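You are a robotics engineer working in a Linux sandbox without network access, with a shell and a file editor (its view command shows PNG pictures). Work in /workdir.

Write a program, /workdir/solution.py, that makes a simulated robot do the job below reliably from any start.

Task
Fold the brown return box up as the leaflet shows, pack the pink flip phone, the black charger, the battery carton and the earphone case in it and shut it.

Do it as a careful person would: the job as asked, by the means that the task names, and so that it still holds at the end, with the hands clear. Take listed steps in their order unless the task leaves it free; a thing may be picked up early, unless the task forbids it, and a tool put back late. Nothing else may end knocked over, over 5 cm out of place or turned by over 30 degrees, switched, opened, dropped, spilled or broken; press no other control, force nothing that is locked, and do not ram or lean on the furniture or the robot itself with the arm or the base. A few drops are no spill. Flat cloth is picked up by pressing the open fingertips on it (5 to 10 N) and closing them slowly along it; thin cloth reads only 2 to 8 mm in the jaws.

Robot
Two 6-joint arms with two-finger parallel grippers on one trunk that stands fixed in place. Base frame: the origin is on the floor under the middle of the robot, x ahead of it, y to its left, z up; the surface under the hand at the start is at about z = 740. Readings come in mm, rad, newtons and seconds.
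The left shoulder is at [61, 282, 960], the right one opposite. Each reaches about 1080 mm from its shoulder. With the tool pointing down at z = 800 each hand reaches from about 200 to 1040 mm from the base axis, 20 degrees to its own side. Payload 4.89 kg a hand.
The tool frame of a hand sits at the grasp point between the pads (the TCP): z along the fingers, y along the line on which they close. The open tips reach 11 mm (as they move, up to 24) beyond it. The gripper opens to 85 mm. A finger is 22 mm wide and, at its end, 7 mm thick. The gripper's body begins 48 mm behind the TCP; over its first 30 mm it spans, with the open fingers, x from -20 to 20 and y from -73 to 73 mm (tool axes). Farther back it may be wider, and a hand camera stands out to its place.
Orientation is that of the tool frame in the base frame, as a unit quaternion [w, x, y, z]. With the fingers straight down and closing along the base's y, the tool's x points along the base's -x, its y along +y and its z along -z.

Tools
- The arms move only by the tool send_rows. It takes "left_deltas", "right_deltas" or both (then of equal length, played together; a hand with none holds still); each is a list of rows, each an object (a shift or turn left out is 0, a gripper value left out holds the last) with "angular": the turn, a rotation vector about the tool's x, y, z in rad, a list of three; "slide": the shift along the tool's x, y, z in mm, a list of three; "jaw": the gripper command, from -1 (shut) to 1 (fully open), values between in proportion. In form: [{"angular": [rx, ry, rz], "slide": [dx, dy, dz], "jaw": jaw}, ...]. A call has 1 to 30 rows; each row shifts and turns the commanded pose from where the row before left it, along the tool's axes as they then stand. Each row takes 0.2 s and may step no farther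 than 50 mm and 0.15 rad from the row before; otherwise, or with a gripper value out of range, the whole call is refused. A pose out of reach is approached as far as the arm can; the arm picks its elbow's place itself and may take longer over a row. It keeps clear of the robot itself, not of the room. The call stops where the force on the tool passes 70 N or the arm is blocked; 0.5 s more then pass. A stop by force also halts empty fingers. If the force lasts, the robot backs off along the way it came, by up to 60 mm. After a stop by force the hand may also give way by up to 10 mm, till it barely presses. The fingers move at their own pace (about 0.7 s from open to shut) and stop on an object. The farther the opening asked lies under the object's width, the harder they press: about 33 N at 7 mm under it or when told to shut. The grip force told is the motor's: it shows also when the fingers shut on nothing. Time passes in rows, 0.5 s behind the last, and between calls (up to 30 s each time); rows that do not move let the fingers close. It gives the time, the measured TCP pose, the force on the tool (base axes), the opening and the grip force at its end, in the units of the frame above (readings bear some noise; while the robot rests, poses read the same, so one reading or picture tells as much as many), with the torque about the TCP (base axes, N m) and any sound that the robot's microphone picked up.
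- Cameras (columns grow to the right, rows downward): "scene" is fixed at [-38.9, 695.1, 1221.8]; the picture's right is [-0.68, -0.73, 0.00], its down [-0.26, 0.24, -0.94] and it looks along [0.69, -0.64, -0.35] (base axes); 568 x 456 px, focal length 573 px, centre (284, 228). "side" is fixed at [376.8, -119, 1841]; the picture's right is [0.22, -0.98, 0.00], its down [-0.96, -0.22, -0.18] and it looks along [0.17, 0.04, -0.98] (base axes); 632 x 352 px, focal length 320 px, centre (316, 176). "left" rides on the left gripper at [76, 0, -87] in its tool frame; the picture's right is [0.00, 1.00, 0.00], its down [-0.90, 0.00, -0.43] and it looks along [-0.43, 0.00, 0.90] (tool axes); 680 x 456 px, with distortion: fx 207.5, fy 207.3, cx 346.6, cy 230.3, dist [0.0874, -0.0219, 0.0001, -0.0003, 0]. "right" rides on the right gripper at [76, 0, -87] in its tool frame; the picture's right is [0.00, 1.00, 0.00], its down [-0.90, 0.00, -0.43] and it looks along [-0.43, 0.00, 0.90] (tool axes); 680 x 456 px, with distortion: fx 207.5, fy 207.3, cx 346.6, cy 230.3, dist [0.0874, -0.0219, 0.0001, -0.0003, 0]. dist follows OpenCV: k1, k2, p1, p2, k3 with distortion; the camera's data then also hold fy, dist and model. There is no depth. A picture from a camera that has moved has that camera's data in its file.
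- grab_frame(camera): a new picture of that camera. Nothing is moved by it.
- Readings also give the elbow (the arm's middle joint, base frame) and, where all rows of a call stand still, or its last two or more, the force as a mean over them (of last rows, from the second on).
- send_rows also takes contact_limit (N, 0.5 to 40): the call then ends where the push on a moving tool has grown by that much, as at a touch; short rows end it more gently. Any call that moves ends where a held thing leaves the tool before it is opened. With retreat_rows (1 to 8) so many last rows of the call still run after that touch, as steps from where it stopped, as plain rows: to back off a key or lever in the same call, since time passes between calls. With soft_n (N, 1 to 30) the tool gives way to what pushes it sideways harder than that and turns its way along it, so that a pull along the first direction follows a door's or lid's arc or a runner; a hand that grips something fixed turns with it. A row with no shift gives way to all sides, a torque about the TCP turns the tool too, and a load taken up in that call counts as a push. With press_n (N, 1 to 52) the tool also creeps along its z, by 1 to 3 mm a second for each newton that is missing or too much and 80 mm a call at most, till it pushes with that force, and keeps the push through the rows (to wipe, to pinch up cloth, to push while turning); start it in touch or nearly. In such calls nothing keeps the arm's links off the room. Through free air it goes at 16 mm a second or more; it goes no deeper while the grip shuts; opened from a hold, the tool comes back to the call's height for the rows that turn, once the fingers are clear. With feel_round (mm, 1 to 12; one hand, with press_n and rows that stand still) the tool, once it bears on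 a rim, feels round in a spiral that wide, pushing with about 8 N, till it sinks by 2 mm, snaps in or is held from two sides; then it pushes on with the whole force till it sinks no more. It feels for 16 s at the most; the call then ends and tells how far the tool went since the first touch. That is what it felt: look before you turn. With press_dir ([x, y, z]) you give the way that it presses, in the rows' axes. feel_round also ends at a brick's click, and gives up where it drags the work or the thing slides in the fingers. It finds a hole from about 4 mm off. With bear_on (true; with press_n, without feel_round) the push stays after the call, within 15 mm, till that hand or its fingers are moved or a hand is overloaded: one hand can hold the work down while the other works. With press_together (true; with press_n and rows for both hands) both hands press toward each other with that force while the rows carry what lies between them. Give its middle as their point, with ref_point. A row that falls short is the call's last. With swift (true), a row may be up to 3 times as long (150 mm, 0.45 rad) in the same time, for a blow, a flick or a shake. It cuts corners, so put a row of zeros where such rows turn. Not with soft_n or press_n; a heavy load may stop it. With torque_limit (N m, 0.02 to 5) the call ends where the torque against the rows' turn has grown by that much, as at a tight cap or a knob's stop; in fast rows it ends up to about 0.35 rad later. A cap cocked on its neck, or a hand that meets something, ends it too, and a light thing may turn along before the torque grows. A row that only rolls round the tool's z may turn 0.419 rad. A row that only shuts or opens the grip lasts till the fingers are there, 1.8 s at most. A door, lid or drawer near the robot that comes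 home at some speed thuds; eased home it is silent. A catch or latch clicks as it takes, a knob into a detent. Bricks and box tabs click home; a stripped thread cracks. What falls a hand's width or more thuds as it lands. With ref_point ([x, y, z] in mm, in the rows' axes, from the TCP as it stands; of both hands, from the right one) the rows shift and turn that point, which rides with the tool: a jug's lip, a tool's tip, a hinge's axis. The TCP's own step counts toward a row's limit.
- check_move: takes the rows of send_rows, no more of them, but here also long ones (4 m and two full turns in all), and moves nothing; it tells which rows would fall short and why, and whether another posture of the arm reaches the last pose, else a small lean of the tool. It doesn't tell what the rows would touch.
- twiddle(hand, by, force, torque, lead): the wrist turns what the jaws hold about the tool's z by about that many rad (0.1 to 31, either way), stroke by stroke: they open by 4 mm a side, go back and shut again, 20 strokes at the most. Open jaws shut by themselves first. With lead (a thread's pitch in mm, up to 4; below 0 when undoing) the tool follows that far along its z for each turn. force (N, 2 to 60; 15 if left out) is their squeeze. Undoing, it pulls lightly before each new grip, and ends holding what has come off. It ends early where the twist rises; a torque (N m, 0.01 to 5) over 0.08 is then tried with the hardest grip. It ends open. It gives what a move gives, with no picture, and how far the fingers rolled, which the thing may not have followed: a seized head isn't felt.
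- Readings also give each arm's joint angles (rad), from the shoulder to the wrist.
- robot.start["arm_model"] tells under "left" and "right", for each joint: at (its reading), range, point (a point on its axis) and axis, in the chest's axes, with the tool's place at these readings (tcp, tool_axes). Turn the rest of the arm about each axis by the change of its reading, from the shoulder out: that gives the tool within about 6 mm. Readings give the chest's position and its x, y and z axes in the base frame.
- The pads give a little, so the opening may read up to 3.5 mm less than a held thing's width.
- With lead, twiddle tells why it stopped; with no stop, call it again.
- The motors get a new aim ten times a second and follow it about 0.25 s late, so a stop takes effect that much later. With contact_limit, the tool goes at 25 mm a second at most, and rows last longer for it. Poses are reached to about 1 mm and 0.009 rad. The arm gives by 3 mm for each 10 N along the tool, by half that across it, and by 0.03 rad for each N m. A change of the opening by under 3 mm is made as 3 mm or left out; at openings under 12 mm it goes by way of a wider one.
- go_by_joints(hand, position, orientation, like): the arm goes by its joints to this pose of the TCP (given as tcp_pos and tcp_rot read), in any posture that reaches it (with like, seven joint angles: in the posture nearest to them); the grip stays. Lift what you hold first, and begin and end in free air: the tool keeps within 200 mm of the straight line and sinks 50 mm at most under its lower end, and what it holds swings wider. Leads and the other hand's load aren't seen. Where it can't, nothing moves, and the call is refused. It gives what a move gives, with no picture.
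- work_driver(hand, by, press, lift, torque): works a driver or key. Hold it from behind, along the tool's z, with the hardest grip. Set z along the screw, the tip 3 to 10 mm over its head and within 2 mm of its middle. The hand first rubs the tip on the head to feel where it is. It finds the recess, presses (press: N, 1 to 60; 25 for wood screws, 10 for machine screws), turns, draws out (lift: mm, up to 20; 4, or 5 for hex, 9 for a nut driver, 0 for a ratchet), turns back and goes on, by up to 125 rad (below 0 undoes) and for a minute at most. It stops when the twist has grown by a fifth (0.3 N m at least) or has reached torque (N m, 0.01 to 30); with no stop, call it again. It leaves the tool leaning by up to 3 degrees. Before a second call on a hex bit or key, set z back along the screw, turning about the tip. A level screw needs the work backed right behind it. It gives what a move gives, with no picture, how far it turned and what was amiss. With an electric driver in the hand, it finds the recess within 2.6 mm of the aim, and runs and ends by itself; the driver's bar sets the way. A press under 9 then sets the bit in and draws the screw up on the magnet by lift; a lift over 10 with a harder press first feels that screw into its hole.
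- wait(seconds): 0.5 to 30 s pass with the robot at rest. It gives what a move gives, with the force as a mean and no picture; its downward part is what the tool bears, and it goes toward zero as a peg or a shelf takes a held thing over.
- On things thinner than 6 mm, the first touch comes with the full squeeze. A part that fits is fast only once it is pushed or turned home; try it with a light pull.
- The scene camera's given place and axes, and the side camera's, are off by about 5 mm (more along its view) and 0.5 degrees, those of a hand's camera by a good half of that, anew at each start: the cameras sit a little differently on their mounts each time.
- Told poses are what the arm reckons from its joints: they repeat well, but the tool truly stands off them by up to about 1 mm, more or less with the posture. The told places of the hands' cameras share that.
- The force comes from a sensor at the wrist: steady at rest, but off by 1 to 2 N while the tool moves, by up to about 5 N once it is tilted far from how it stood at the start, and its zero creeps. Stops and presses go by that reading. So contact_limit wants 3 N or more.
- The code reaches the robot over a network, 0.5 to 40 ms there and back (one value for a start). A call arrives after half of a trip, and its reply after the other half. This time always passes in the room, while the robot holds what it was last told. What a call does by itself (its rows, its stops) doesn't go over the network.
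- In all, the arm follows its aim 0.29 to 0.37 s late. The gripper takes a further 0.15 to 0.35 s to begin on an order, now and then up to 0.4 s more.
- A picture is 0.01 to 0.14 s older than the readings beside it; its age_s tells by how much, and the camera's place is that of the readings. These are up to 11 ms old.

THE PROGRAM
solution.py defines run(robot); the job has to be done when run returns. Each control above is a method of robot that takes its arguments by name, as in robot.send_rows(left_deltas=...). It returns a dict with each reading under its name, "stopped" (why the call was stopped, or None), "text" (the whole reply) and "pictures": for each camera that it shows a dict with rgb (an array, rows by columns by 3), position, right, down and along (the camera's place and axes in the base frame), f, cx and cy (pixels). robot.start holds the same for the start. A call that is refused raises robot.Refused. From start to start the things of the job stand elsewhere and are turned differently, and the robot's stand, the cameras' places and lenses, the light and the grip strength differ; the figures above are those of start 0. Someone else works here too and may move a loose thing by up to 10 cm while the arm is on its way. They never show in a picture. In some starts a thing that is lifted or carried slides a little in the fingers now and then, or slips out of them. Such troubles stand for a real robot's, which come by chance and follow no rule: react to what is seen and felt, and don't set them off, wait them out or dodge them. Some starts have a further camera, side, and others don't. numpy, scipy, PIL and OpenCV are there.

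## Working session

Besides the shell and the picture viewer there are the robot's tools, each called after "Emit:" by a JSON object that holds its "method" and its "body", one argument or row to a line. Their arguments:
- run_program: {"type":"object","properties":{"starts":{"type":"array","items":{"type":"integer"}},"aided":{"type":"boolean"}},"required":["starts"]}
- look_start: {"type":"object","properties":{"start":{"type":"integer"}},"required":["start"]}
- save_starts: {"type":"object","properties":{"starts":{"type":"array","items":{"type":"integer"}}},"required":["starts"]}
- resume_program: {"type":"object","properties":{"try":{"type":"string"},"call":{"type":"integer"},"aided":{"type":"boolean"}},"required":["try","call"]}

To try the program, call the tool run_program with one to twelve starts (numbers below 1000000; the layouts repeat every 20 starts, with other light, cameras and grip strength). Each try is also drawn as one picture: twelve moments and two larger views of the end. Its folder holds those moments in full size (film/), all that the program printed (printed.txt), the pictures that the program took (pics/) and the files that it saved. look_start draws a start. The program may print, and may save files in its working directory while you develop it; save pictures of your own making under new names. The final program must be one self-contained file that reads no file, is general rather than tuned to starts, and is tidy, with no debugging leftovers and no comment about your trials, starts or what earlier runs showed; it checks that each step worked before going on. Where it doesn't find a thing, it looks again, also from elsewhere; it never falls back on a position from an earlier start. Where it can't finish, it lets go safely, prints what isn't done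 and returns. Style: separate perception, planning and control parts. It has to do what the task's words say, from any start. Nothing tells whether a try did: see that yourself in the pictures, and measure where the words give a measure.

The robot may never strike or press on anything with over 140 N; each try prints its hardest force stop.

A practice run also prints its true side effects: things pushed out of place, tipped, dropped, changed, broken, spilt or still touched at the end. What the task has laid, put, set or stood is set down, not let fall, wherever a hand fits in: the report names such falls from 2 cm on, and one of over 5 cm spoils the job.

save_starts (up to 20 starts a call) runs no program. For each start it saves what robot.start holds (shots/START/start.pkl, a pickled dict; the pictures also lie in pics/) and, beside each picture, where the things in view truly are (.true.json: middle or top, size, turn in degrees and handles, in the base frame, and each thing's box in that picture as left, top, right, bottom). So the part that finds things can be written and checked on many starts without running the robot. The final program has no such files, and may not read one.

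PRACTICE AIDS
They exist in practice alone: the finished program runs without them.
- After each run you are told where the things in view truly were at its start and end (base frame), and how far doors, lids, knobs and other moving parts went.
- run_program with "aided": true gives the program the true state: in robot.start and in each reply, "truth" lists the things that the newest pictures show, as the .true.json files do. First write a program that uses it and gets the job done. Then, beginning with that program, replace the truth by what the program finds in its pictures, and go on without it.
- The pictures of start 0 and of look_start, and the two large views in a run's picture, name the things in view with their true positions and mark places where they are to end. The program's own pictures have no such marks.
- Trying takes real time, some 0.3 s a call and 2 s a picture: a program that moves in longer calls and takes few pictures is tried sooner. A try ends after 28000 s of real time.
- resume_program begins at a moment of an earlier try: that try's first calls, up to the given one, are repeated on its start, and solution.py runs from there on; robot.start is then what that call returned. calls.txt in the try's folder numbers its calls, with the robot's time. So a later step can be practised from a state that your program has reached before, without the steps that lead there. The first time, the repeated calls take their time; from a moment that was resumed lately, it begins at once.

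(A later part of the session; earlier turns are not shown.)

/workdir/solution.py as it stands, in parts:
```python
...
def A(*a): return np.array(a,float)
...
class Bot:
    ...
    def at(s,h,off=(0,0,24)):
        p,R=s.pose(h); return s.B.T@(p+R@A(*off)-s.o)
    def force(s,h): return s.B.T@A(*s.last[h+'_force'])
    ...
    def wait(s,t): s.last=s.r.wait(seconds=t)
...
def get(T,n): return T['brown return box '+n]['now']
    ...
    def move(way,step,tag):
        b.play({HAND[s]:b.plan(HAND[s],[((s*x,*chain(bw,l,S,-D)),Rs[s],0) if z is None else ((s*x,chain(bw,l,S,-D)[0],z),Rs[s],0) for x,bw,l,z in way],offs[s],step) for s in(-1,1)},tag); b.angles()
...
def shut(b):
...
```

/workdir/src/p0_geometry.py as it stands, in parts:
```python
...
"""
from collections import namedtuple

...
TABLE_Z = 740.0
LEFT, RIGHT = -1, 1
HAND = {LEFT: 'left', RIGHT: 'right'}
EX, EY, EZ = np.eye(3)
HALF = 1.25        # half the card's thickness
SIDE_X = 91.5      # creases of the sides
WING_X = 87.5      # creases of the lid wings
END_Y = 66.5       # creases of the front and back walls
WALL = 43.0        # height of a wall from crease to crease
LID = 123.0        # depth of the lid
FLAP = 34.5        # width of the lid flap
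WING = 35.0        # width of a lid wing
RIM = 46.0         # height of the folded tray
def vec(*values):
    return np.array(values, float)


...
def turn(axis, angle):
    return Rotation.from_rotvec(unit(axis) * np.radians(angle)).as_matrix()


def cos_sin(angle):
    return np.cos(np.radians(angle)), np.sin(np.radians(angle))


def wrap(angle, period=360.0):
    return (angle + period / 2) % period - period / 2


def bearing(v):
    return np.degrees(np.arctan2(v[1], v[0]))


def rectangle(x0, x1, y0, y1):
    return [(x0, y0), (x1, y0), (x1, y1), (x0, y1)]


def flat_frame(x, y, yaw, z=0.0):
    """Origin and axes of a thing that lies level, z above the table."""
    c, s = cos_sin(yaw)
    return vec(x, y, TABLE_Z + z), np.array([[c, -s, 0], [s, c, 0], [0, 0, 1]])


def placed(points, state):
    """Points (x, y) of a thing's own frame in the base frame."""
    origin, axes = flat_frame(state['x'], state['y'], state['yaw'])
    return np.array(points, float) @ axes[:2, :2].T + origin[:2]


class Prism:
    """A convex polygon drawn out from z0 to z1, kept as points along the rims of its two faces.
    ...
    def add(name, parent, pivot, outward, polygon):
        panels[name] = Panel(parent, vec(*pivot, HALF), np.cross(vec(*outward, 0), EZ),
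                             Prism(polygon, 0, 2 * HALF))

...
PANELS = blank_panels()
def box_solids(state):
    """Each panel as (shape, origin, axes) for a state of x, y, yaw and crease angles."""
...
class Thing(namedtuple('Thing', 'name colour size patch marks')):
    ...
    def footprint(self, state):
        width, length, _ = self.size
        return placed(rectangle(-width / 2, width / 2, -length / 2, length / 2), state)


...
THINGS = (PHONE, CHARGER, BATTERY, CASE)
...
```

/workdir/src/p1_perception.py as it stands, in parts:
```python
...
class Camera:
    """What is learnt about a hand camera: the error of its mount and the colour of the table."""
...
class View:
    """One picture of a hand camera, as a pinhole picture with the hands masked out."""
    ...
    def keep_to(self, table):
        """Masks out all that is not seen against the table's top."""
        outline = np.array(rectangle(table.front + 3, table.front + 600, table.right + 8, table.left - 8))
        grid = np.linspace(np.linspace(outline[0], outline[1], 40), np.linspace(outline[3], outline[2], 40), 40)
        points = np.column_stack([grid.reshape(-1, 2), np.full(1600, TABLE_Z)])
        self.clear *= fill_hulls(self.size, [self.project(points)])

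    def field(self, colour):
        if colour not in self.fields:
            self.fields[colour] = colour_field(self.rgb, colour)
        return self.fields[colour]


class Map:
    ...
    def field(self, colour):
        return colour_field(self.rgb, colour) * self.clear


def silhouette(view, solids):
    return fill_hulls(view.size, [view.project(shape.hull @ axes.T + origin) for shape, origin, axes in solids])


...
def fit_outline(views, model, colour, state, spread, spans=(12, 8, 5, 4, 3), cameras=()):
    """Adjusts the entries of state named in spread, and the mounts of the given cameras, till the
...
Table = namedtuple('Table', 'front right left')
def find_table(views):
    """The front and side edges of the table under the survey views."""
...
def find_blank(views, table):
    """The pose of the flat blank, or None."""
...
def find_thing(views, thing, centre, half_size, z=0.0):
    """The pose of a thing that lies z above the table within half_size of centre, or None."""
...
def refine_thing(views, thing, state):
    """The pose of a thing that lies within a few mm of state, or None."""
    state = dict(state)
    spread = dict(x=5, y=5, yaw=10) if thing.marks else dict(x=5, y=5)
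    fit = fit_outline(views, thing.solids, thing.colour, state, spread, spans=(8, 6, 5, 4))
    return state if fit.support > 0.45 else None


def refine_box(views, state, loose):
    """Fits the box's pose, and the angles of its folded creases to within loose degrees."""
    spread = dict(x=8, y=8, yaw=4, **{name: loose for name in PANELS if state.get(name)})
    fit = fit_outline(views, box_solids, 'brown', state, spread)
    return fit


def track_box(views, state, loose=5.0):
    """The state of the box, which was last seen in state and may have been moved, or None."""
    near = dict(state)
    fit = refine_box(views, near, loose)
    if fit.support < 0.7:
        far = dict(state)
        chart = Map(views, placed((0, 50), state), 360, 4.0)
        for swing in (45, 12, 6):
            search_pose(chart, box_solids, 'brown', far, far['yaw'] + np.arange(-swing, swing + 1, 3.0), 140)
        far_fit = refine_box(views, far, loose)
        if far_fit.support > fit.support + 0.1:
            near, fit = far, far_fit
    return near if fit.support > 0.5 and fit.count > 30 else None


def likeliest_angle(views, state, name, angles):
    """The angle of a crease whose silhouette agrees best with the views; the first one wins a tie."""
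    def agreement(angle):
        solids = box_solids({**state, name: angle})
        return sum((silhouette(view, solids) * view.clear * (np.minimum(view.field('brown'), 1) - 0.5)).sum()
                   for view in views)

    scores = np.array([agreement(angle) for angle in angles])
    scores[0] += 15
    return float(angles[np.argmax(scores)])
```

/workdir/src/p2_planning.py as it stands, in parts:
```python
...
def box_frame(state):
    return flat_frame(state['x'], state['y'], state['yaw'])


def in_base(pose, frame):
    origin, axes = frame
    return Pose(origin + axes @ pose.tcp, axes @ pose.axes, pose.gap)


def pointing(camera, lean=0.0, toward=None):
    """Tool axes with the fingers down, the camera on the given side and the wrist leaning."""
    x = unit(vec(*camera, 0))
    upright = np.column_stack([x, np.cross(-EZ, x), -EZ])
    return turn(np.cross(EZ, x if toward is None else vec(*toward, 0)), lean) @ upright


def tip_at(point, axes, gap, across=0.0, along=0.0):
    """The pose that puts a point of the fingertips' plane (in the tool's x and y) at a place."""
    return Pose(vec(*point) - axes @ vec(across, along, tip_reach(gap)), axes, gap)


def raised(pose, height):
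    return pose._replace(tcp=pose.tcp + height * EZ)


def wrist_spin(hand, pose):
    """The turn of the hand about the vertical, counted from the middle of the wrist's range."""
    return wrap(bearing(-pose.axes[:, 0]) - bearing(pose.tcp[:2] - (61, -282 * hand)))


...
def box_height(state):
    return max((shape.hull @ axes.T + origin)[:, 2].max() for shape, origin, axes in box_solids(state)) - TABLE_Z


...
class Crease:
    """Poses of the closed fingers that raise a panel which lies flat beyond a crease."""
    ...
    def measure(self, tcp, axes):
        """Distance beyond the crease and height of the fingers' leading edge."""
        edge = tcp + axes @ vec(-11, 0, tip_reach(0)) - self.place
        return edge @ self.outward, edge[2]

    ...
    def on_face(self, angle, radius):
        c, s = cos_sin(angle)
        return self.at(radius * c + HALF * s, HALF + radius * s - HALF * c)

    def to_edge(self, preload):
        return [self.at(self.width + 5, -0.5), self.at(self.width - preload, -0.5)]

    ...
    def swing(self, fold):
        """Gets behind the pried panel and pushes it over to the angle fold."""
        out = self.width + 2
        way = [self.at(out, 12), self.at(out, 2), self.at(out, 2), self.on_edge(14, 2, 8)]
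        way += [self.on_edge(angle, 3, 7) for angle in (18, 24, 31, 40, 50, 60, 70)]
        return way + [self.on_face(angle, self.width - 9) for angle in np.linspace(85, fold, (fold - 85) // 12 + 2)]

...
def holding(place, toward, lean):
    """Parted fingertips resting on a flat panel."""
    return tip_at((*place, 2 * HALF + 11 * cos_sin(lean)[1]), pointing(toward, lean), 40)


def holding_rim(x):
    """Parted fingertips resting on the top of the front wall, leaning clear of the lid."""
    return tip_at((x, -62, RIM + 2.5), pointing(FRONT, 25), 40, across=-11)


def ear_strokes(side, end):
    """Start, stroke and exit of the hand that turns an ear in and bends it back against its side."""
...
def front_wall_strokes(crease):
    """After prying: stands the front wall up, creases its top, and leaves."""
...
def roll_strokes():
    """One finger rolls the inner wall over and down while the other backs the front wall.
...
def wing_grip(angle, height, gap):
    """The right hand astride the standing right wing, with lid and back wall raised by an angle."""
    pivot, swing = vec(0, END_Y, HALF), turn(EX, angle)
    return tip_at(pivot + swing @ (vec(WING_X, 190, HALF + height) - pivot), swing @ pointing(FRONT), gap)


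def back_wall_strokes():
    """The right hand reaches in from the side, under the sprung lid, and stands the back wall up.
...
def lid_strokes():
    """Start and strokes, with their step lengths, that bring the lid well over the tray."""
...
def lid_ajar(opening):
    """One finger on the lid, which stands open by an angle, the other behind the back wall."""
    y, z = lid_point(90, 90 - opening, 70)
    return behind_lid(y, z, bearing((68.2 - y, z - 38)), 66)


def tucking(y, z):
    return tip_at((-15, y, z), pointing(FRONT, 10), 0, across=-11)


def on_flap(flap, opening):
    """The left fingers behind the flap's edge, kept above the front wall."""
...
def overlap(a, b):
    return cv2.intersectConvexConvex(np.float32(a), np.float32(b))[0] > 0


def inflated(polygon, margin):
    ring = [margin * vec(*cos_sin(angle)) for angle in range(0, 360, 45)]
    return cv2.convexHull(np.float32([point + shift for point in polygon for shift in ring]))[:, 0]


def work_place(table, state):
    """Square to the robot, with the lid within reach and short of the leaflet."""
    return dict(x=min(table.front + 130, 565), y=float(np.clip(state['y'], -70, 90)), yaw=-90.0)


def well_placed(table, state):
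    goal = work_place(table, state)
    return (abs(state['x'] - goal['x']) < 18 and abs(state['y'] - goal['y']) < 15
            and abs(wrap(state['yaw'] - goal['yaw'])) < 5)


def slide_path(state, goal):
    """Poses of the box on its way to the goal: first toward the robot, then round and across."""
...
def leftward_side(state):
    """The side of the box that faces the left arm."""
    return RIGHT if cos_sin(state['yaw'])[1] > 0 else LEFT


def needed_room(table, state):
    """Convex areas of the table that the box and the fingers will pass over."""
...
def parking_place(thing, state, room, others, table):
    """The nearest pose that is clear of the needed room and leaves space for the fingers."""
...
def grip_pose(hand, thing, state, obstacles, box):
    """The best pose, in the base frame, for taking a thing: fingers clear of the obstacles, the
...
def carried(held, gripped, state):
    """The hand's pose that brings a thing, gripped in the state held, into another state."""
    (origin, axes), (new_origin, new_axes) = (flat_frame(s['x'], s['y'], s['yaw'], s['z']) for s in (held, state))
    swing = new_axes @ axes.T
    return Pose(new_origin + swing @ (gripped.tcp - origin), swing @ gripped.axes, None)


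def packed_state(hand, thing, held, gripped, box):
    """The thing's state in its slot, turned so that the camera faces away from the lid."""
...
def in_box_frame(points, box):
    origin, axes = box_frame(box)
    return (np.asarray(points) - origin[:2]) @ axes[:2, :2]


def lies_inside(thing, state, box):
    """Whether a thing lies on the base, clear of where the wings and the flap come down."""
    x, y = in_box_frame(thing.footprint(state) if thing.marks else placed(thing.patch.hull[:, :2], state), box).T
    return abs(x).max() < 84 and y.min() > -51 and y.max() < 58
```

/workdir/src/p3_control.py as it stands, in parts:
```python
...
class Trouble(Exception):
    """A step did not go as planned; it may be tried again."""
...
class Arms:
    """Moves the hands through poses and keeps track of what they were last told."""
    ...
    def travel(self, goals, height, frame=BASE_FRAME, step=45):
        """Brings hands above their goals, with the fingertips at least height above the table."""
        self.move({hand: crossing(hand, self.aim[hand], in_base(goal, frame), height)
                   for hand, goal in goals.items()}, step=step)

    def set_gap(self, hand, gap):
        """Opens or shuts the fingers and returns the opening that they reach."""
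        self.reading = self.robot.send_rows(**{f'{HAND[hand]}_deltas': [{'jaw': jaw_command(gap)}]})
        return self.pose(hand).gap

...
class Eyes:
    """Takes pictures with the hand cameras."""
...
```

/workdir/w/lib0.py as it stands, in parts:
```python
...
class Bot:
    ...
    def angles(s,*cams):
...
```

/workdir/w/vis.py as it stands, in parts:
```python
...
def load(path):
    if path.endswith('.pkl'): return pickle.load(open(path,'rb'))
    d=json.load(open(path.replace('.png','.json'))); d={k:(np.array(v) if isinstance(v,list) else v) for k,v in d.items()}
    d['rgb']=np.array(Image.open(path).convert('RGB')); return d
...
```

```bash
cd /workdir; python3 - <<'E'
s=open('src/p1_perception.py').read()
a=s.index('def likeliest_angle')
s=s[:a]+'''def likeliest(views, state, alternatives):
    """Of several sets of crease angles, the one whose silhouette agrees best with the views."""
    def agreement(angles):
        solids = box_solids({**state, **angles})
        return sum((silhouette(view, solids) * view.clear * (np.minimum(view.field('brown'), 1) - 0.5)).sum()
                   for view in views)

    scores = [agreement(angles) for angles in alternatives]
    scores[0] += 15
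    return alternatives[int(np.argmax(scores))]


def displacement(before, after):
    """How far the corners of the tray have moved."""
    corners = rectangle(-SIDE_X, SIDE_X, -END_Y, END_Y)
    return np.linalg.norm(placed(corners, after) - placed(corners, before), axis=1).max()
'''
s=s.replace('''    fit = fit_outline(views, box_solids, 'brown', state, spread)
    return fit
''','''    return fit_outline(views, box_solids, 'brown', state, spread)
''')
open('src/p1_perception.py','w').write(s)
E
cat > src/p4_job.py <<'E'


# ======================================================================================
# The job
# ======================================================================================

# A step is done when its check holds. outcomes lists, for each group of creases that it moves,
# the angles at which they may be left, the expected ones first; focus is the Y to look at.
Step = namedtuple('Step', 'name action check outcomes focus')


def angles_of(name, *angles):
    return [{name: angle} for angle in angles]


class Job:
    def __init__(self, robot):
        self.arms = Arms(robot)
        self.eyes = Eyes(self.arms)
        self.table = None
        self.box = None
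        self.things = {}
        self.packed = set()
        self.holder = None
        self.load = None

    def steps(self):
        def crease_step(title, name, action, rest, least, focus):
            return Step(title, action, lambda: self.box.get(name, 0) > least,
                        [angles_of(name, rest, 0, 15, 30, 45, 60, 75)], focus)

        first = leftward_side(self.box)
        for side in (first, -first):
            name = f'{HAND[side]} side'
            yield crease_step(f'raise the {name}', name, partial(self.raise_side, side), 88, 70, -50)
        for side, end in ((RIGHT, -1), (RIGHT, 1), (LEFT, 1), (LEFT, -1)):
            name = f"{HAND[side]} {'front' if end < 0 else 'back'} ear"
            yield crease_step(f'fold in the {name}', name, partial(self.fold_ear, side, end), 88, 55, 40 * end - 20)
        yield Step('stand up and lock the front wall', self.lock_front,
                   lambda: min(self.box.get(name, 0) for name in ('front', 'top', 'inner')) > 70,
                   [[dict(front=a, top=b, inner=c) for a, b, c in
                     ((90, 90, 90), (0, 0, 0), (20, 0, 0), (48, 0, 0), (48, 45, 0), (52, 50, 45), (85, 60, 50))]], -80)
        for side in (LEFT, RIGHT):
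            name = f'{HAND[side]} wing'
            yield crease_step(f'raise the {name}', name, partial(self.raise_wing, side), 90, 78, 100)
        yield crease_step('raise the flap', 'flap', self.raise_flap, 45, 28, 100)
        yield Step('raise the back wall', self.raise_back, lambda: self.box.get('back', 0) > 32,
                   [[dict(back=a, lid=b) for a, b in ((42, 5), (0, 0), (10, 2), (20, 3), (30, 4))]], 0)
        for thing in THINGS:
            yield Step(f'pack the {thing.name}', partial(self.pack, thing),
                       partial(self.is_packed, thing), [], -30)
        yield Step('shut the lid', self.shut_lid, self.is_shut,
                   [[dict(back=a, lid=b, flap=c) for a, b, c in
                     ((90, 90, 90), (42, 5, 45), (50, 25, 45), (55, 45, 50), (60, 60, 55), (80, 70, 50))]], -90)

    def run(self):
        """Returns the names of the steps that are not done."""
        if not self.persist('find the box and the things', self.find_everything):
            return ['finding the box and the things']
        steps = list(self.steps())
        for index, step in enumerate(steps):
            if not self.persist(step.name, partial(self.carry_out, step), partial(self.review, step)):
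                return [later.name for later in steps[index:]]
        return []

    def persist(self, name, attempt, recover=None, tries=4):
        for count in range(tries):
            try:
                if count and recover and recover():
                    return True
                attempt()
                return True
            except Trouble as trouble:
                print(f'{name}: {trouble}')
                self.let_go()
        return False

    def carry_out(self, step):
        step.action()
        if not self.review(step):
            raise Trouble('the pictures do not show it done')

    def review(self, step):
        self.inspect(step.focus, step.outcomes)
        return step.check()

    # ---- Looking ----

    def survey(self):
        views = []
        for x in (470, 700):
            self.arms.travel({hand: Pose(vec(x, -200 * hand, 1050), pointing((-1, 0)), 85) for hand in HAND}, 200)
            views += self.eyes.look(LEFT, RIGHT)
        return views

    def find_everything(self):
        self.eyes.table = None
        views = self.survey()
        self.table = self.eyes.table = find_table(views)
        for view in views:
            view.keep_to(self.table)
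        self.box = find_blank(views, self.table)
        if not self.box:
            raise Trouble('the box is not in sight')
        views += self.calibrate(views)
        for thing in THINGS:
            self.search_table(thing, views)

    def calibrate(self, survey):
        """Learns the errors of the camera mounts from views of the blank with the wrists turned."""
        x, y = placed(BLANK_MIDDLE, self.box)
        views = []
        for spin, offset in ((0, (60, 100)), (130, (-30, 110)), (70, (20, 110))):
            self.arms.travel({hand: Pose(vec(x + offset[0], y - hand * offset[1], 885),
                                         turn(EZ, hand * spin) @ pointing((-1, 0)), 0) for hand in HAND}, 100)
            views += self.eyes.look(LEFT, RIGHT)
        last = track_box(views[-2:], self.box)
        if not last or displacement(self.box, last) > 16:
            raise Trouble('the box was moved')
        fit_outline(survey + views, box_solids, 'brown', self.box, dict(x=20, y=20, yaw=10),
                    cameras=self.eyes.cameras.values())
        return views

    def search_table(self, thing, views):
        front, right, left = self.table
        state = find_thing(views, thing, (front + 240, (left + right) / 2), vec(240, (left - right) / 2))
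        if not state:
            raise Trouble(f'the {thing.name} is not in sight')
        self.things[thing.name] = state

    def inspect(self, focus=-50, outcomes=()):
        """Lifts both hands over the box and brings all that is known of the scene up to date."""
        self.release_holder()
        height = max(150, box_height(self.box) + 45)
        across = cos_sin(self.box['yaw'] + 90)[0] * 0
        x, y = placed((0, focus), self.box)
        self.arms.travel({hand: tip_at((x + 76, y - 90 * hand + across, TABLE_Z + height), pointing((-1, 0)), 0)
                          for hand in HAND}, height - 20)
        self.arms.move({hand: [tip_at((x + 76, y - 90 * hand, TABLE_Z + height), pointing((-1, 0)), 0)] for hand in HAND})
        views = self.eyes.look(LEFT, RIGHT)
        box = dict(self.box)
        for alternatives in outcomes:
            box.update(alternatives[0])
        box = track_box(views, box) or box
        for alternatives in outcomes:
            box.update(likeliest(views, box, alternatives))
        box = track_box(views, box)
        if not box:
            raise Trouble('the box is not in sight')
        self.box = box
        for thing in THINGS:
            state = self.things[thing.name]
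            self.things[thing.name] = (refine_thing(views, thing, state) or state if thing.name in self.packed else
                                       find_thing(views, thing, (state['x'], state['y']), 150) or state)

    def confirm_box(self, *hands, tolerance=6):
        """Looks from where the hands are, before a touch, and returns the box frame."""
        box = track_box(self.eyes.look(*hands), self.box)
        if not box or displacement(self.box, box) > tolerance:
            self.box = box or self.box
            raise Trouble('the box is not where it was')
        self.box = box
        return box_frame(box)

    # ---- Touching ----

    def clearance(self):
        return max(70, box_height(self.box) + 25)

    def descend(self, hand, pose, frame=BASE_FRAME):
        """Goes down to a pose in free air, stopping at any touch."""
        self.arms.move({hand: [raised(pose, min(45, self.arms.aim[hand].tcp[2] - in_base(pose, frame).tcp[2]))]}, frame, 25)
        if self.arms.move({hand: [pose]}, frame, 15, contact_limit=6):
            raise Trouble(f'the {HAND[hand]} hand met something on its way down')

    def hold_down(self, hand, rest, partner, depth=11):
        """One hand presses the box to the table while the other waits above its pose partner."""
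        frame = box_frame(self.box)
        self.arms.travel({hand: rest, -hand: partner}, self.clearance(), frame)
        self.descend(hand, raised(rest, 5), frame)
        self.holder = hand
        self.arms.move({hand: [raised(rest, -depth)]}, frame, 5)
        if self.arms.force(hand)[2] < 10:
            raise Trouble('the holding hand found nothing to press on')
        return self.confirm_box(LEFT, RIGHT)

    def lift(self, hand, height):
        aim = self.arms.aim[hand]._replace(gap=None)
        rise = TABLE_Z + height + 24 - aim.tcp[2]
        if rise > 1:
            self.arms.move({hand: [raised(aim, rise)]}, step=25)

    def release_holder(self):
        if self.holder:
            hand, self.holder = self.holder, None
            self.lift(hand, 70)

    def let_go(self):
        """Sets down what is carried, frees the fingers and lifts the hands, the holder last."""
        for hand in sorted(HAND, key=lambda each: each == self.holder):
            for _ in range(2):
                try:
                    if self.load and self.load[0] == hand:
                        self.unload()
                    elif self.arms.pose(hand).gap < 12:
                        self.arms.set_gap(hand, 16)
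                    self.lift(hand, self.clearance() if self.box else 150)
                    break
                except Trouble:
                    self.load = None
        self.holder = None

    def rest(self, *hands):
        self.arms.travel({hand: Pose(vec(480, -430 * hand, 1000), pointing((-1, 0)), None) for hand in hands}, 200)

    # ---- Making room ----

    def make_ready(self):
        """Moves things out of the way, and the box to its work place once it has a wall to take."""
        for _ in range(8):
            room = needed_room(self.table, self.box)
            in_the_way = [thing for thing in THINGS if thing.name not in self.packed
                          and any(overlap(thing.footprint(self.things[thing.name]), area) for area in room)]
            standing = [side for side in HAND if self.box.get(f'{HAND[side]} side', 0) > 70]
            if in_the_way:
                self.park(in_the_way[0], room)
            elif standing and not well_placed(self.table, self.box):
                self.slide_box(standing[0])
            else:
                return
            self.inspect()
        raise Trouble('no room could be made')

    def others(self, thing):
        return [other.footprint(self.things[other.name]) for other in THINGS if other is not thing]

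    def park(self, thing, room):
        hand, held, gripped = self.take(thing)
        place = parking_place(thing, held, room, self.others(thing), self.table)
        if not place:
            raise Trouble(f'there is no place for the {thing.name}')
        goal = carried(held, gripped, place)
        swept = inflated(np.vstack([thing.footprint(held), thing.footprint(place)]), 5)
        height = box_height(self.box) + 15 if overlap(swept, placed(BLANK_HULL, self.box)) else 0
        height = max(height, 32 if any(overlap(swept, other) for other in self.others(thing)) else 15)
        self.carry([raised(gripped, height), raised(goal, height)])
        self.set_down(thing, goal, place)

    def slide_box(self, side):
        """Takes the box by a standing side and slides it to its work place."""
        self.rest(RIGHT)
        path = slide_path(self.box, work_place(self.table, self.box))
        pinch = tip_at((side * SIDE_X, 0, 27), pointing(FRONT), 0)
        self.arms.travel({LEFT: pinch._replace(gap=30)}, self.clearance(), box_frame(self.box))
        frame = self.confirm_box(LEFT)
        self.descend(LEFT, pinch._replace(gap=None), frame)
        if not 0.5 < self.arms.set_gap(LEFT, 0) < 5:
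            raise Trouble('the fingers missed the side')
        self.arms.move({LEFT: [in_base(pinch, box_frame(pose)) for pose in path]}, step=14)
        self.box.update(path[-1])
        self.arms.set_gap(LEFT, 30)

    # ---- Folding ----

    def pry(self, hand, crease, frame, preload=5.5):
        """Lifts a flat panel's edge off the table. Returns the frame, corrected by the touch."""
        self.descend(hand, crease.at(crease.width + 6, 6), frame)
        self.arms.move({hand: crease.to_edge(preload)}, frame, 4)
        origin, axes = frame
        pose = self.arms.pose(hand)
        if self.arms.force(hand) @ axes @ crease.outward > 8:
            out, _ = crease.measure((pose.tcp - origin) @ axes, axes.T @ pose.axes)
            dev('edge', round(out - crease.width, 1), self.arms.force(hand) @ axes)
        self.arms.move({hand: crease.pry(preload)}, frame, 12)
        return frame

    def fold_panel(self, hand, crease, rest, fold, dwell):
        """Raises a panel and holds it bent past its goal, so that it springs back to there."""
        frame = self.hold_down(-hand, rest, crease.at(crease.width + 6, 6))
        origin, axes = frame = self.pry(hand, crease, frame)
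        self.arms.move({hand: crease.swing(fold)}, frame, 12)
        aim, radius = fold, crease.width - 9
        for _ in range(dwell):
            pose = self.arms.pose(hand)
            out, z = crease.measure((pose.tcp - origin) @ axes, axes.T @ pose.axes)
            aim += np.clip(fold - bearing((out, z - HALF)) - np.degrees(HALF / radius), -2, 7)
            self.arms.move({hand: [crease.on_face(aim, radius)] * 2}, frame, 3)
        self.arms.move({hand: crease.leave(fold)}, frame, 25)

    def raise_side(self, side):
        self.make_ready()
        hand = LEFT if side == leftward_side(self.box) else RIGHT
        own_side = box_frame(self.box)[1].T @ vec(0, hand, 0)
        self.fold_panel(hand, Crease((side * SIDE_X, 0), (side, 0), WALL),
                        holding((-side * 45, 0), own_side[:2], 10), 151, 5)

    def fold_ear(self, side, end):
        self.make_ready()
        start, push, bend, leave = ear_strokes(side, end)
        frame = self.hold_down(-side, holding((-side * 45, 0), (-side, 0), 10), start)
        self.descend(side, start, frame)
        for way, step in ((push, 8), (bend, 15), (leave, 20)):
            self.arms.move({side: way}, frame, step)

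    def lock_front(self):
        self.make_ready()
        crease = Crease((0, -END_Y), FRONT, 90.5)
        frame = self.hold_down(RIGHT, holding((25, 25), (1, 1), 20), crease.at(crease.width + 6, 6))
        frame = self.pry(LEFT, crease, frame, 5)
        fold, leave = front_wall_strokes(crease)
        self.arms.move({LEFT: fold}, frame, 12)
        self.arms.wait(2)
        self.arms.move({LEFT: leave}, frame, 25)
        self.box.update(front=48, top=45)
        start, strokes, leave = roll_strokes()
        self.arms.move({LEFT: [start]}, frame)
        frame = self.confirm_box(LEFT, RIGHT, tolerance=12)
        for way, step in strokes:
            self.arms.move({LEFT: way}, frame, step)
        self.arms.wait(2)
        dev('roll gap', self.arms.pose(LEFT).gap)
        self.arms.set_gap(LEFT, 20)
        self.arms.move({LEFT: [leave]}, frame, 25)
        self.box.update(front=90, top=90, inner=90)
        seat = tip_at((-10, -61, RIM), pointing((-1, 0)), 0)
        self.arms.move({LEFT: [raised(seat, 24)] * 4 + [raised(seat, 6)]}, frame, 15)
        self.arms.move({LEFT: [raised(seat, -12)] * 3}, frame, 3)
        self.arms.move({LEFT: [raised(seat, 30)]}, frame, 15)

    def raise_wing(self, side):
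        self.make_ready()
        self.fold_panel(side, Crease((side * WING_X, 185), (side, 0), WING),
                        holding((-side * 35, 172), (-side, 0), 10), 156, 5)

    def raise_flap(self):
        self.make_ready()
        self.fold_panel(RIGHT, Crease((15, END_Y + WALL + LID), BACK, FLAP), holding((-35, 150), (-1, -1), 20), 96, 0)

    def raise_back(self):
        self.make_ready()
        frame = self.hold_down(LEFT, holding_rim(-40), wing_grip(0, 14, 24), 10)
        if self.box.get('back', 0) < 12:
            self.descend(RIGHT, wing_grip(0, 14, 24), frame)
            if not 0.5 < self.arms.set_gap(RIGHT, 0) < 5:
                raise Trouble('the fingers missed the wing')
            self.arms.move({RIGHT: [wing_grip(angle, 14, 0) for angle in range(5, 56, 5)]}, frame, 15)
            self.arms.wait(2)
            self.arms.set_gap(RIGHT, 30)
            self.arms.move({RIGHT: [wing_grip(55, 60, 30)]}, frame, 20)
        start, under, lift, leave = back_wall_strokes()
        self.arms.move({RIGHT: [raised(start, 76)._replace(tcp=start.tcp + (10, 0, 76)), start]}, frame, 25)
        self.arms.move({RIGHT: under}, frame, 12)
        self.arms.move({RIGHT: lift}, frame, 12)
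        self.arms.wait(3)
        self.arms.move({RIGHT: leave}, frame, 15)
        self.box.update(back=42, lid=5)

    # ---- Packing ----

    def locate(self, hand, thing):
        """Finds a thing from right above it, searching the whole table if it has gone."""
        for _ in range(4):
            state = self.things[thing.name]
            above = Pose(vec(state['x'] + 55, state['y'], 880), pointing((-1, 0)), 85)
            self.arms.travel({hand: above}, self.clearance() + 10)
            views = self.eyes.look(hand)
            found = find_thing(views, thing, (state['x'], state['y']), 160, state['z'])
            if not found:
                self.search_table(thing, self.survey())
                self.rest(-hand)
                continue
            self.things[thing.name] = found
            if np.hypot(found['x'] - state['x'], found['y'] - state['y']) < 35:
                return found
        raise Trouble(f'the {thing.name} is not in sight')

    def take(self, thing):
        """Grips a thing. Returns the hand, the thing's state and the hand's pose."""
        hand = LEFT if self.things[thing.name]['y'] > self.box['y'] else RIGHT
        grip = GRIPS[thing.name]
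        self.rest(-hand)
        for _ in range(3):
            state = self.locate(hand, thing)
            pose = grip_pose(hand, thing, state, self.others(thing), self.box)
            self.arms.travel({hand: pose._replace(gap=grip.width + 16)}, self.clearance() + 10)
            self.arms.move({hand: [raised(pose, 45)._replace(gap=None)]}, step=25)
            if refine_thing(self.eyes.look(hand), thing, state):
                break
        else:
            raise Trouble(f'the {thing.name} does not stay in its place')
        self.descend(hand, pose._replace(gap=None))
        gap = self.arms.set_gap(hand, grip.width - grip.squeeze)
        dev('grip', thing.name, gap, self.arms.reading[HAND[hand]+'_grip_force'])
        self.load = hand, thing
        self.packed.discard(thing.name)
        self.check_load()
        return hand, state, pose._replace(gap=None)

    def check_load(self):
        hand, thing = self.load
        width = GRIPS[thing.name].width
        if not width - 4.5 < self.arms.pose(hand).gap < width + 2.5 or self.arms.reading[f'{HAND[hand]}_grip_force'] < 3:
            raise Trouble(f'the {thing.name} is not in the fingers')

    def carry(self, way):
        self.arms.move({self.load[0]: way}, step=25)
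        self.check_load()

    def set_down(self, thing, goal, state):
        hand = self.load[0]
        if not self.arms.move({hand: [raised(goal, -4)]}, step=3, contact_limit=4):
            self.check_load()
        dev('down', thing.name, round(self.arms.pose(hand).tcp[2] - goal.tcp[2], 1), self.arms.force(hand))
        if self.arms.pose(hand).tcp[2] > goal.tcp[2] + 12:
            raise Trouble(f'something lies under the {thing.name}')
        self.arms.set_gap(hand, GRIPS[thing.name].width + 8)
        self.load = None
        self.things[thing.name] = state
        self.lift(hand, 70)

    def unload(self):
        """Lowers what a hand may still hold till it rests on something, and opens the fingers."""
        hand, thing = self.load
        aim = self.arms.aim[hand]._replace(gap=None)
        if self.arms.reading[f'{HAND[hand]}_grip_force'] > 3 and self.arms.pose(hand).gap > GRIPS[thing.name].width - 6:
            self.arms.move({hand: [raised(aim, TABLE_Z + 24 - aim.tcp[2])]}, step=4, contact_limit=4)
            self.arms.set_gap(hand, min(85, self.arms.pose(hand).gap + 10))
        self.load = None

    def pack(self, thing):
        hand, held, gripped = self.take(thing)
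        goal = carried(held, gripped, packed_state(hand, thing, held, gripped, self.box))
        x, _ = in_box_frame((held['x'], held['y']), self.box)
        beside = vec(*placed((x, SLOTS[thing.name].y), self.box), goal.tcp[2])
        height = RIM + 14
        self.carry([raised(gripped, 32), raised(goal._replace(tcp=beside), 32), raised(goal._replace(tcp=beside), height),
                    raised(goal, height)])
        views = self.eyes.look(hand)
        self.box = track_box(views, self.box) or self.box
        state = packed_state(hand, thing, held, gripped, self.box)
        hovering = self.arms.aim[hand]
        seen = find_thing(views, thing, (state['x'], state['y']), 90, state['z'] + height)
        dev('inhand', seen and vec(*[seen[k] - state[k] for k in ('x', 'y', 'yaw')]))
        goal = carried(held, gripped, state)
        self.arms.move({hand: [raised(goal, height), raised(goal, 30)]}, step=15)
        self.set_down(thing, goal, state)
        self.packed.add(thing.name)

    def is_packed(self, thing):
        return thing.name in self.packed and lies_inside(thing, self.things[thing.name], self.box)

    # ---- Shutting ----

    def shut_lid(self):
        start, strokes = lid_strokes()
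        frame = self.hold_down(LEFT, holding_rim(-10), start, 10)
        self.descend(RIGHT, start, frame)
        for way, step in strokes:
            self.arms.move({RIGHT: way}, frame, step)
        self.holder = None
        self.arms.move({LEFT: [raised(holding_rim(-10), 5), tucking(-105, 58)]}, frame, 10)
        self.arms.move({RIGHT: [lid_ajar(27), lid_ajar(22)]}, frame, 6)
        self.arms.move({LEFT: [tucking(-88, 66)]}, frame, 20)
        self.arms.move({LEFT: [on_flap(flap, 22) for flap in (45, 55, 65, 75)]}, frame, 6)
        self.arms.move({LEFT: [on_flap(flap, 22) for flap in (85, 93, 100)]}, frame, 5)
        for opening in (18, 14, 10):
            self.arms.move({RIGHT: [lid_ajar(opening)]}, frame, 4)
        self.arms.move({LEFT: [tucking(-75, 55), tucking(-110, 100)]}, frame, 15)
        for opening in (6, 3, 0, -2):
            self.arms.move({RIGHT: [lid_ajar(opening)]}, frame, 4)
            dev('press', opening, self.arms.force(RIGHT))
            if self.arms.force(RIGHT)[2] > 14:
                break
        self.arms.wait(5)
        clear = lid_ajar(0)
        self.arms.move({RIGHT: [clear._replace(tcp=clear.tcp + shift) for shift in ((0, 3, 3), (0, 6, 60))]}, frame, 10)
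        self.box.update(back=90, lid=90, flap=90)

    def is_shut(self):
        return self.box['back'] > 78 and self.box['back'] + self.box['lid'] > 172


def run(robot):
    job = Job(robot)
    left_over = job.run()
    try:
        job.rest(LEFT, RIGHT)
    except Trouble as trouble:
        print(f'withdrawing the hands: {trouble}')
    print('Not done: ' + '; '.join(left_over) if left_over else 'The box is folded, packed and shut.')
E
sed -i 's/^from collections import namedtuple/from collections import namedtuple\nfrom functools import partial/' src/p0_geometry.py
cat > src/z_dev.py <<'E'


# ---------------- development harness ----------------
import pickle, os
np.set_printoptions(precision=1, suppress=True, linewidth=200)
LOG = open('log.txt', 'w', buffering=1)
class Spy:
    def __init__(s, r, n0): s.r = r; s.n = n0; s.start = r.start; s.Refused = r.Refused; s.T = {}; s.t = r.start['t']; s.pics = 0
    def __getattr__(s, name):
        def call(**kw):
            out = getattr(s.r, name)(**kw); s.n += 1; s.t = out.get('t', s.t)
            for t in out.get('truth', []): s.T[t['name']] = t
            if name == 'grab_frame': s.last = out
            else:
                extra = [l for l in out['text'].split('\n') if l.split(':')[0] not in out or l.startswith('sound')]
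                print(f'   #{s.n} {name[:4]}', *[f"{h[0]}:{vec(*out[h+'_force'])} g{out[h+'_finger_gap']:.1f}" for h in ('left', 'right')], out['stopped'] or '', ' | '.join(extra)[:200], file=LOG)
            return out
        return call
SPY = None; JOB = None
def dev(*a): print(f'[{SPY.n} {SPY.t:.0f}s]', *a, file=LOG)
_print = print
def print(*a, **k):
    _print(*a, **k)
    if not k: dev('!!', *a)
def short(n): return ''.join(w[0] for w in n.split()) if ' ' in n else n[:2]
TN = {'front': 'front wall', 'top': 'wall top', 'inner': 'inner wall', 'back': 'back wall', 'flap': 'lid flap', 'left wing': 'left lid wing', 'right wing': 'right lid wing'}
def compare(tag):
    b = JOB.box; t = SPY.T.get('brown return box'); out = []
    for n in PANELS:
        tt = SPY.T.get('brown return box ' + TN.get(n, n), {}).get('now')
        if b.get(n) or (tt and abs(tt) > 1.5): out.append(f"{short(n)}={b.get(n,0):.0f}" + ('' if tt is None else f'/{tt:.0f}'))
    dev(tag, vec(b['x'], b['y'], b['yaw']), t and ('err', vec(b['x'] - t['centre'][0], b['y'] - t['centre'][1], wrap(b['yaw'] - t['yaw']))), *out)
_look = Eyes.look
def look(self, *hands):
    views = []
    for h in hands:
        views += _look(self, h); p = dict(SPY.last['pictures'][HAND[h]])
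        p['rgb'] = cv2.imencode('.png', p['rgb'])[1]
        pickle.dump(dict(pic=p, hand=h, hands=[tuple(self.arms.pose(e)) for e in HAND], truth=dict(SPY.T), box=JOB.box and dict(JOB.box), things=dict(JOB.things),
                         mount=self.cameras[h].mount, white=self.cameras[h].white, table=self.table and tuple(self.table)), open(f'v{SPY.n:04d}.pkl', 'wb'))
    return views
Eyes.look = look
_refine = refine_box
def refine_box(views, state, loose):
    f = _refine(views, state, loose); print(f'   fit {f.support:.2f} n={f.count}', f.error[:3], file=LOG); return f
def after(name):
    f = getattr(Job, name)
    def g(self, *a, **k):
        try: return f(self, *a, **k)
        finally:
            if self.box: compare(name)
    setattr(Job, name, g)
for n in ('inspect', 'confirm_box', 'find_everything'): after(n)
KEYS = ('box', 'things', 'packed', 'holder')
_persist = Job.persist
def persist(self, name, *a, **k):
    global RESUME
    if RESUME:
        if name != RESUME['step']: return True
        RESUME = None
    if STOP and name.startswith(STOP): return False
    dev('==', name)
    if self.box:
        st = {k: getattr(self, k) for k in KEYS}
        st.update(step=name, n=SPY.n, table=tuple(self.table), aim={h: tuple(p) for h, p in self.arms.aim.items()}, cams={h: (c.mount, c.white) for h, c in self.eyes.cameras.items()})
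        pickle.dump(st, open(f'ck{SPY.n:04d}.pkl', 'wb'))
    return _persist(self, name, *a, **k)
Job.persist = persist
_init = Job.__init__
def init(self, robot):
    global JOB
    _init(self, robot); JOB = self
    if RESUME:
        for k in KEYS: setattr(self, k, RESUME[k])
        self.table = self.eyes.table = Table(*RESUME['table']); self.arms.aim = {h: Pose(*p) for h, p in RESUME['aim'].items()}
        for h, (m, w) in RESUME['cams'].items(): self.eyes.cameras[h].mount, self.eyes.cameras[h].white = m, w
Job.__init__ = init
_run = run
def run(robot):
    global SPY
    SPY = Spy(robot, RESUME['n'] if RESUME else 0); _run(SPY); _print(f'{SPY.n} calls {SPY.t:.0f} s')
E
cat > w/build.py <<'E'
"""build.py [final] | [stop=prefix] [ck=path]"""
import sys,glob,pickle,base64
a=dict(x.split('=',1) if '=' in x else (x,1) for x in sys.argv[1:])
s=''.join(open(f).read() for f in sorted(glob.glob('/workdir/src/p*.py')))
if 'final' in a:
    s=''.join(l for l in s.splitlines(True) if not l.lstrip().startswith('dev('))
else:
    s+=open('/workdir/src/z_dev.py').read()+f"\nSTOP={a.get('stop')!r}\nRESUME=None\n"
    if 'ck' in a: s+=f"import base64\nRESUME=pickle.loads(base64.b64decode({base64.b64encode(open(a['ck'],'rb').read())!r}))\n"
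    if 'extra' in a: s+=open(a['extra']).read()
open('/workdir/solution.py','w').write(s); compile(s,'solution.py','exec')
E
python3 w/build.py; python3 -m pyflakes solution.py 2>&1 | head; head -5 runs/030_start19/calls.txt; df -h /workdir | tail -1
```

```text
python3.13: No module named pyflakes
1 1.5 s send_rows
2 1.6 s grab_frame
3 1.6 s grab_frame
4 3.6 s send_rows
5 3.6 s grab_frame
/dev/vda        252G  1.9G   80G   3% /
```

```bash
cd /workdir; cat > w/mock.py <<'E'
import sys,os,pickle,numpy as np,cv2,time
os.makedirs('/tmp/mock',exist_ok=True); os.chdir('/tmp/mock')
G={}; exec(compile(open('/workdir/solution.py').read(),'/workdir/solution.py','exec'),G); globals().update(G)
s0=pickle.load(open('/workdir/shots/0/start.pkl','rb'))
L={'14':((597,68,127),422,[(603,283,-178),(830,92,113),(618,-201,89),(858,-187,-17)]),'0':((544,-22,-87),350,[(618,161,-96),(689,243,116),(734,-253,64),(453,-247,161)])}[sys.argv[1]]
class R:
    Refused=Exception
    def __init__(s):
        s.start={k:v for k,v in s0.items() if k!='pictures'}; s.r=dict(s.start,text='',stopped=None)
        a=Arms(s); s.p={h:a.pose(h) for h in HAND}; s.box=dict(zip(('x','y','yaw'),map(float,L[0]))); s.th={t.name:dict(x=p[0],y=p[1],yaw=p[2],z=0) for t,p in zip(THINGS,L[2])}; s.held={}
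    def out(s):
        for h,n in HAND.items():
            p=s.p[h]; q=Rotation.from_matrix(p.axes).as_quat(); g=p.gap; J=G['JOB']
            if h in s.held: g=GRIPS[s.held[h][0]].width-1
            s.r.update({n+'_tcp_pos':p.tcp,n+'_tcp_rot':[q[3],*q[:3]],n+'_finger_gap':max(g,1.5),n+'_force':[0,0,30*(J.holder==h)],n+'_grip_force':20*(h in s.held)})
        return dict(s.r)
    def send_rows(s,**k):
        for h,n in HAND.items():
            for r in k.get(n+'_deltas',[]):
                p=s.p[h]; sl=vec(*r.get('slide',(0,0,0))); an=vec(*r.get('angular',(0,0,0))); assert np.linalg.norm(sl)<=50 and np.linalg.norm(an)<=.15,(sl,an)
                s.p[h]=p=Pose(p.tcp+p.axes@sl,p.axes@Rotation.from_rotvec(an).as_matrix(),(r['jaw']+1)*42.5 if 'jaw' in r else p.gap)
                assert abs(wrist_spin(h,p))<176
                if h in s.held:
                    nme,st,g=s.held[h]; sw=p.axes@g.axes.T; o=p.tcp+sw@(vec(st['x'],st['y'],740+st['z'])-g.tcp)
                    s.th[nme]=dict(x=o[0],y=o[1],z=o[2]-740,yaw=st['yaw']+bearing(sw[:,0]))
                    if p.gap>GRIPS[nme].width: s.th[nme]['z']=max(0,s.th[nme]['z']); del s.held[h]
                else:
                    for nme,st in s.th.items():
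                        if np.linalg.norm(p.tcp-vec(st['x'],st['y'],768))<15 and p.gap<GRIPS[nme].width: s.held[h]=(nme,st,p)
        s.r['t']+=.5+.2*max(len(v) for v in k.values() if isinstance(v,list)); return s.out()
    def wait(s,seconds): return s.out()
    def grab_frame(s,camera):
        h=LEFT if camera=='left' else RIGHT; p=s.p[h]; A=np.array([[0,1,0],[-.903,0,-.43],[-.43,0,.903]])@p.axes.T
        pic=dict(position=p.tcp+p.axes@vec(76,0,-87),right=A[0],down=A[1],along=A[2],f=207.,fy=207.,cx=340.,cy=228.,dist=np.zeros(5),rgb=np.full((456,680,3),170,np.uint8))
        v=View(pic,Camera(),[]); im=np.full((456,680,3),50,np.uint8); v.clear[:]=1; v.keep_to(Table(L[1]-3,-400,460)); im[v.clear>0]=170
        J=G['JOB']
        if J.box and J.box.get('left side',0)+J.box.get('right side',0)>0: s.box.update(J.box)
        s.box.update(EXP); im[silhouette(v,box_solids(s.box))>0]=(153,129,102)
        for t,c in zip(THINGS,((158,99,126),(50,50,50),(34,66,136),(48,110,119))):
            st=s.th[t.name]; im[silhouette(v,t.solids(st))>0]=c
            for x,y,z,a,b in t.marks: im[silhouette(v,[(Prism(rectangle(x-a,x+a,y-b,y+b),z,z),*flat_frame(st['x'],st['y'],st['yaw'],st['z']))])>0]=95
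        pic['rgb']=im; return dict(s.out(),pictures={camera:pic})
EXP={}; _rv=Job.review
def rv(self,step):
    for a in step.outcomes: EXP.update(a[0])
    try: return _rv(self,step)
    finally: EXP.clear()
Job.review=rv
t=time.time(); G['run'](R()); _print('cpu',time.time()-t)
E
python3 w/mock.py 0 2>&1 | tail -8; grep -v '^  ' /tmp/mock/log.txt | cut -c1-150 | tail -12
```

```text
The box is folded, packed and shut.
383 calls 496 s
cpu 8.453002214431763
[341 443s] grip earphone case 45 20
[343 447s] inhand [ 0.4  0.2 29.8]
[345 452s] down earphone case -4.0 [0. 0. 0.]
[351 456s] inspect [480.8 -21.  -89.9] None fr=84 to=78 in=90 ba=46 li=2 fl=45 ls=80 lfe=87 lbe=82 lw=91 rs=76 rfe=87 rbe=80 rw=90
[351 456s] == shut the lid
[357 463s] confirm_box [480.9 -21.2 -89.9] None fr=83 to=78 in=90 ba=47 li=1 fl=44 ls=79 lfe=87 lbe=82 lw=91 rs=75 rfe=87 rbe=80 rw=90
[373 485s] press 6 [0. 0. 0.]
[374 485s] press 3 [0. 0. 0.]
[375 486s] press 0 [0. 0. 0.]
[376 487s] press -2 [0. 0. 0.]
[382 493s] inspect [480.5 -21.2 -89.9] None fr=83 to=75 in=90 ba=89 li=90 fl=90 ls=78 lfe=87 lbe=81 lw=91 rs=75 rfe=87 rbe=79 rw=90
[383 496s] !! The box is folded, packed and shut.
```

```bash
cd /workdir; python3 - <<'E'
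s=open('src/p1_perception.py').read()
s=s.replace('''def refine_box(views, state, loose):
    """Fits the box's pose, and the angles of its folded creases to within loose degrees."""
    spread = dict(x=8, y=8, yaw=4, **{name: loose for name in PANELS if state.get(name)})
    return fit_outline(views, box_solids, 'brown', state, spread)


def track_box(views, state, loose=5.0):''','''def refine_box(views, state):
    """Fits the box's pose, allowing for folded creases that stand a little off their angles."""
    trial = dict(state)
    spread = dict(x=8, y=8, yaw=4, **{name: 4 for name in PANELS if state.get(name) and name not in ('top', 'inner')})
    fit = fit_outline(views, box_solids, 'brown', trial, spread)
    state.update(x=trial['x'], y=trial['y'], yaw=trial['yaw'])
    dev('   fit', round(fit.support, 2), fit.count, fit.error[:3], *[f'{short(n)}={trial[n]:.0f}' for n in list(spread)[3:]])
    return fit


def track_box(views, state):''').replace("refine_box(views, near, loose)","refine_box(views, near)").replace("refine_box(views, far, loose)","refine_box(views, far)")
open('src/p1_perception.py','w').write(s)
s=open('src/z_dev.py').read()
a=s.index('_refine = refine_box'); b=s.index('def after')
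open('src/z_dev.py','w').write(s[:a]+s[b:])
s=open('src/p4_job.py').read()
s=s.replace('''        across = cos_sin(self.box['yaw'] + 90)[0] * 0
''','').replace('''        self.arms.travel({hand: tip_at((x + 76, y - 90 * hand + across, TABLE_Z + height), pointing((-1, 0)), 0)
                          for hand in HAND}, height - 20)
        self.arms.move({hand: [tip_at((x + 76, y - 90 * hand, TABLE_Z + height), pointing((-1, 0)), 0)] for hand in HAND})
''','''        self.arms.travel({hand: tip_at((x + 76, y - 90 * hand, TABLE_Z + height), pointing((-1, 0)), 0)
                          for hand in HAND}, height - 20)
''')
open('src/p4_job.py','w').write(s)
E
python3 w/build.py; python3 w/mock.py 14 2>&1 | tail -8; grep -v '^  ' /tmp/mock/log.txt | grep -v ' fit ' | cut -c1-110 | head -22
cat > w/log.sh <<'E'
# log.sh START [grep pattern]
d=$(ls -d /workdir/runs/*_start$1 | tail -1); echo $d
grep -v '^  ' $d/log.txt | grep -v ' fit ' | sed -E 's/ +/ /g; s/\[ /[/g; s/array//; s/ (ls|rs|lfe|rfe|lbe|rbe|fr|to|in|lw|rw)=(88|90)(\/(8[5-9]|9[0-3]))?( |$)/ /g; s/ (ls|rs|lfe|rfe|lbe|rbe|fr|to|in|lw|rw)=(88|90)(\/(8[5-9]|9[0-3]))?( |$)/ /g' | grep -E "${2:-.}" | cut -c1-150
E
```

```text
The box is folded, packed and shut.
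399 calls 541 s
cpu 9.186850547790527
[0 0s] == find the box and the things
[15 11s] find_everything [597.   67.9 127. ] None
[15 11s] == raise the right side
[24 23s] grip pink flip phone 43 20
[26 27s] down pink flip phone -4.0 [0. 0. 0.]
[31 32s] inspect [597.1  68.1 127. ] None
[40 41s] grip black charger 35 20
[42 46s] down black charger -4.0 [0. 0. 0.]
[47 51s] inspect [597.  68. 127.] None
[56 61s] grip battery carton 57 20
[58 65s] down battery carton -4.0 [0. 0. 0.]
[63 70s] inspect [597.1  68.  127. ] None
[69 76s] confirm_box [596.9  68.  127. ] None
[84 99s] inspect [597.2  68.  127. ] None rs=88
[84 99s] == raise the left side
[87 107s] confirm_box [597.5  67.8 127. ] None rs=88
[96 121s] inspect [549.   68.3 269.9] None rs=88
[102 127s] confirm_box [549.2  68.1 270. ] None rs=88
[117 150s] inspect [548.9  68.1 269.9] None ls=88 rs=88
[117 150s] == fold in the right front ear
[123 156s] confirm_box [548.9  68.  269.9] None ls=88 rs=88
[132 172s] inspect [548.6  67.9 270. ] None ls=88 rs=88 rfe=88
```

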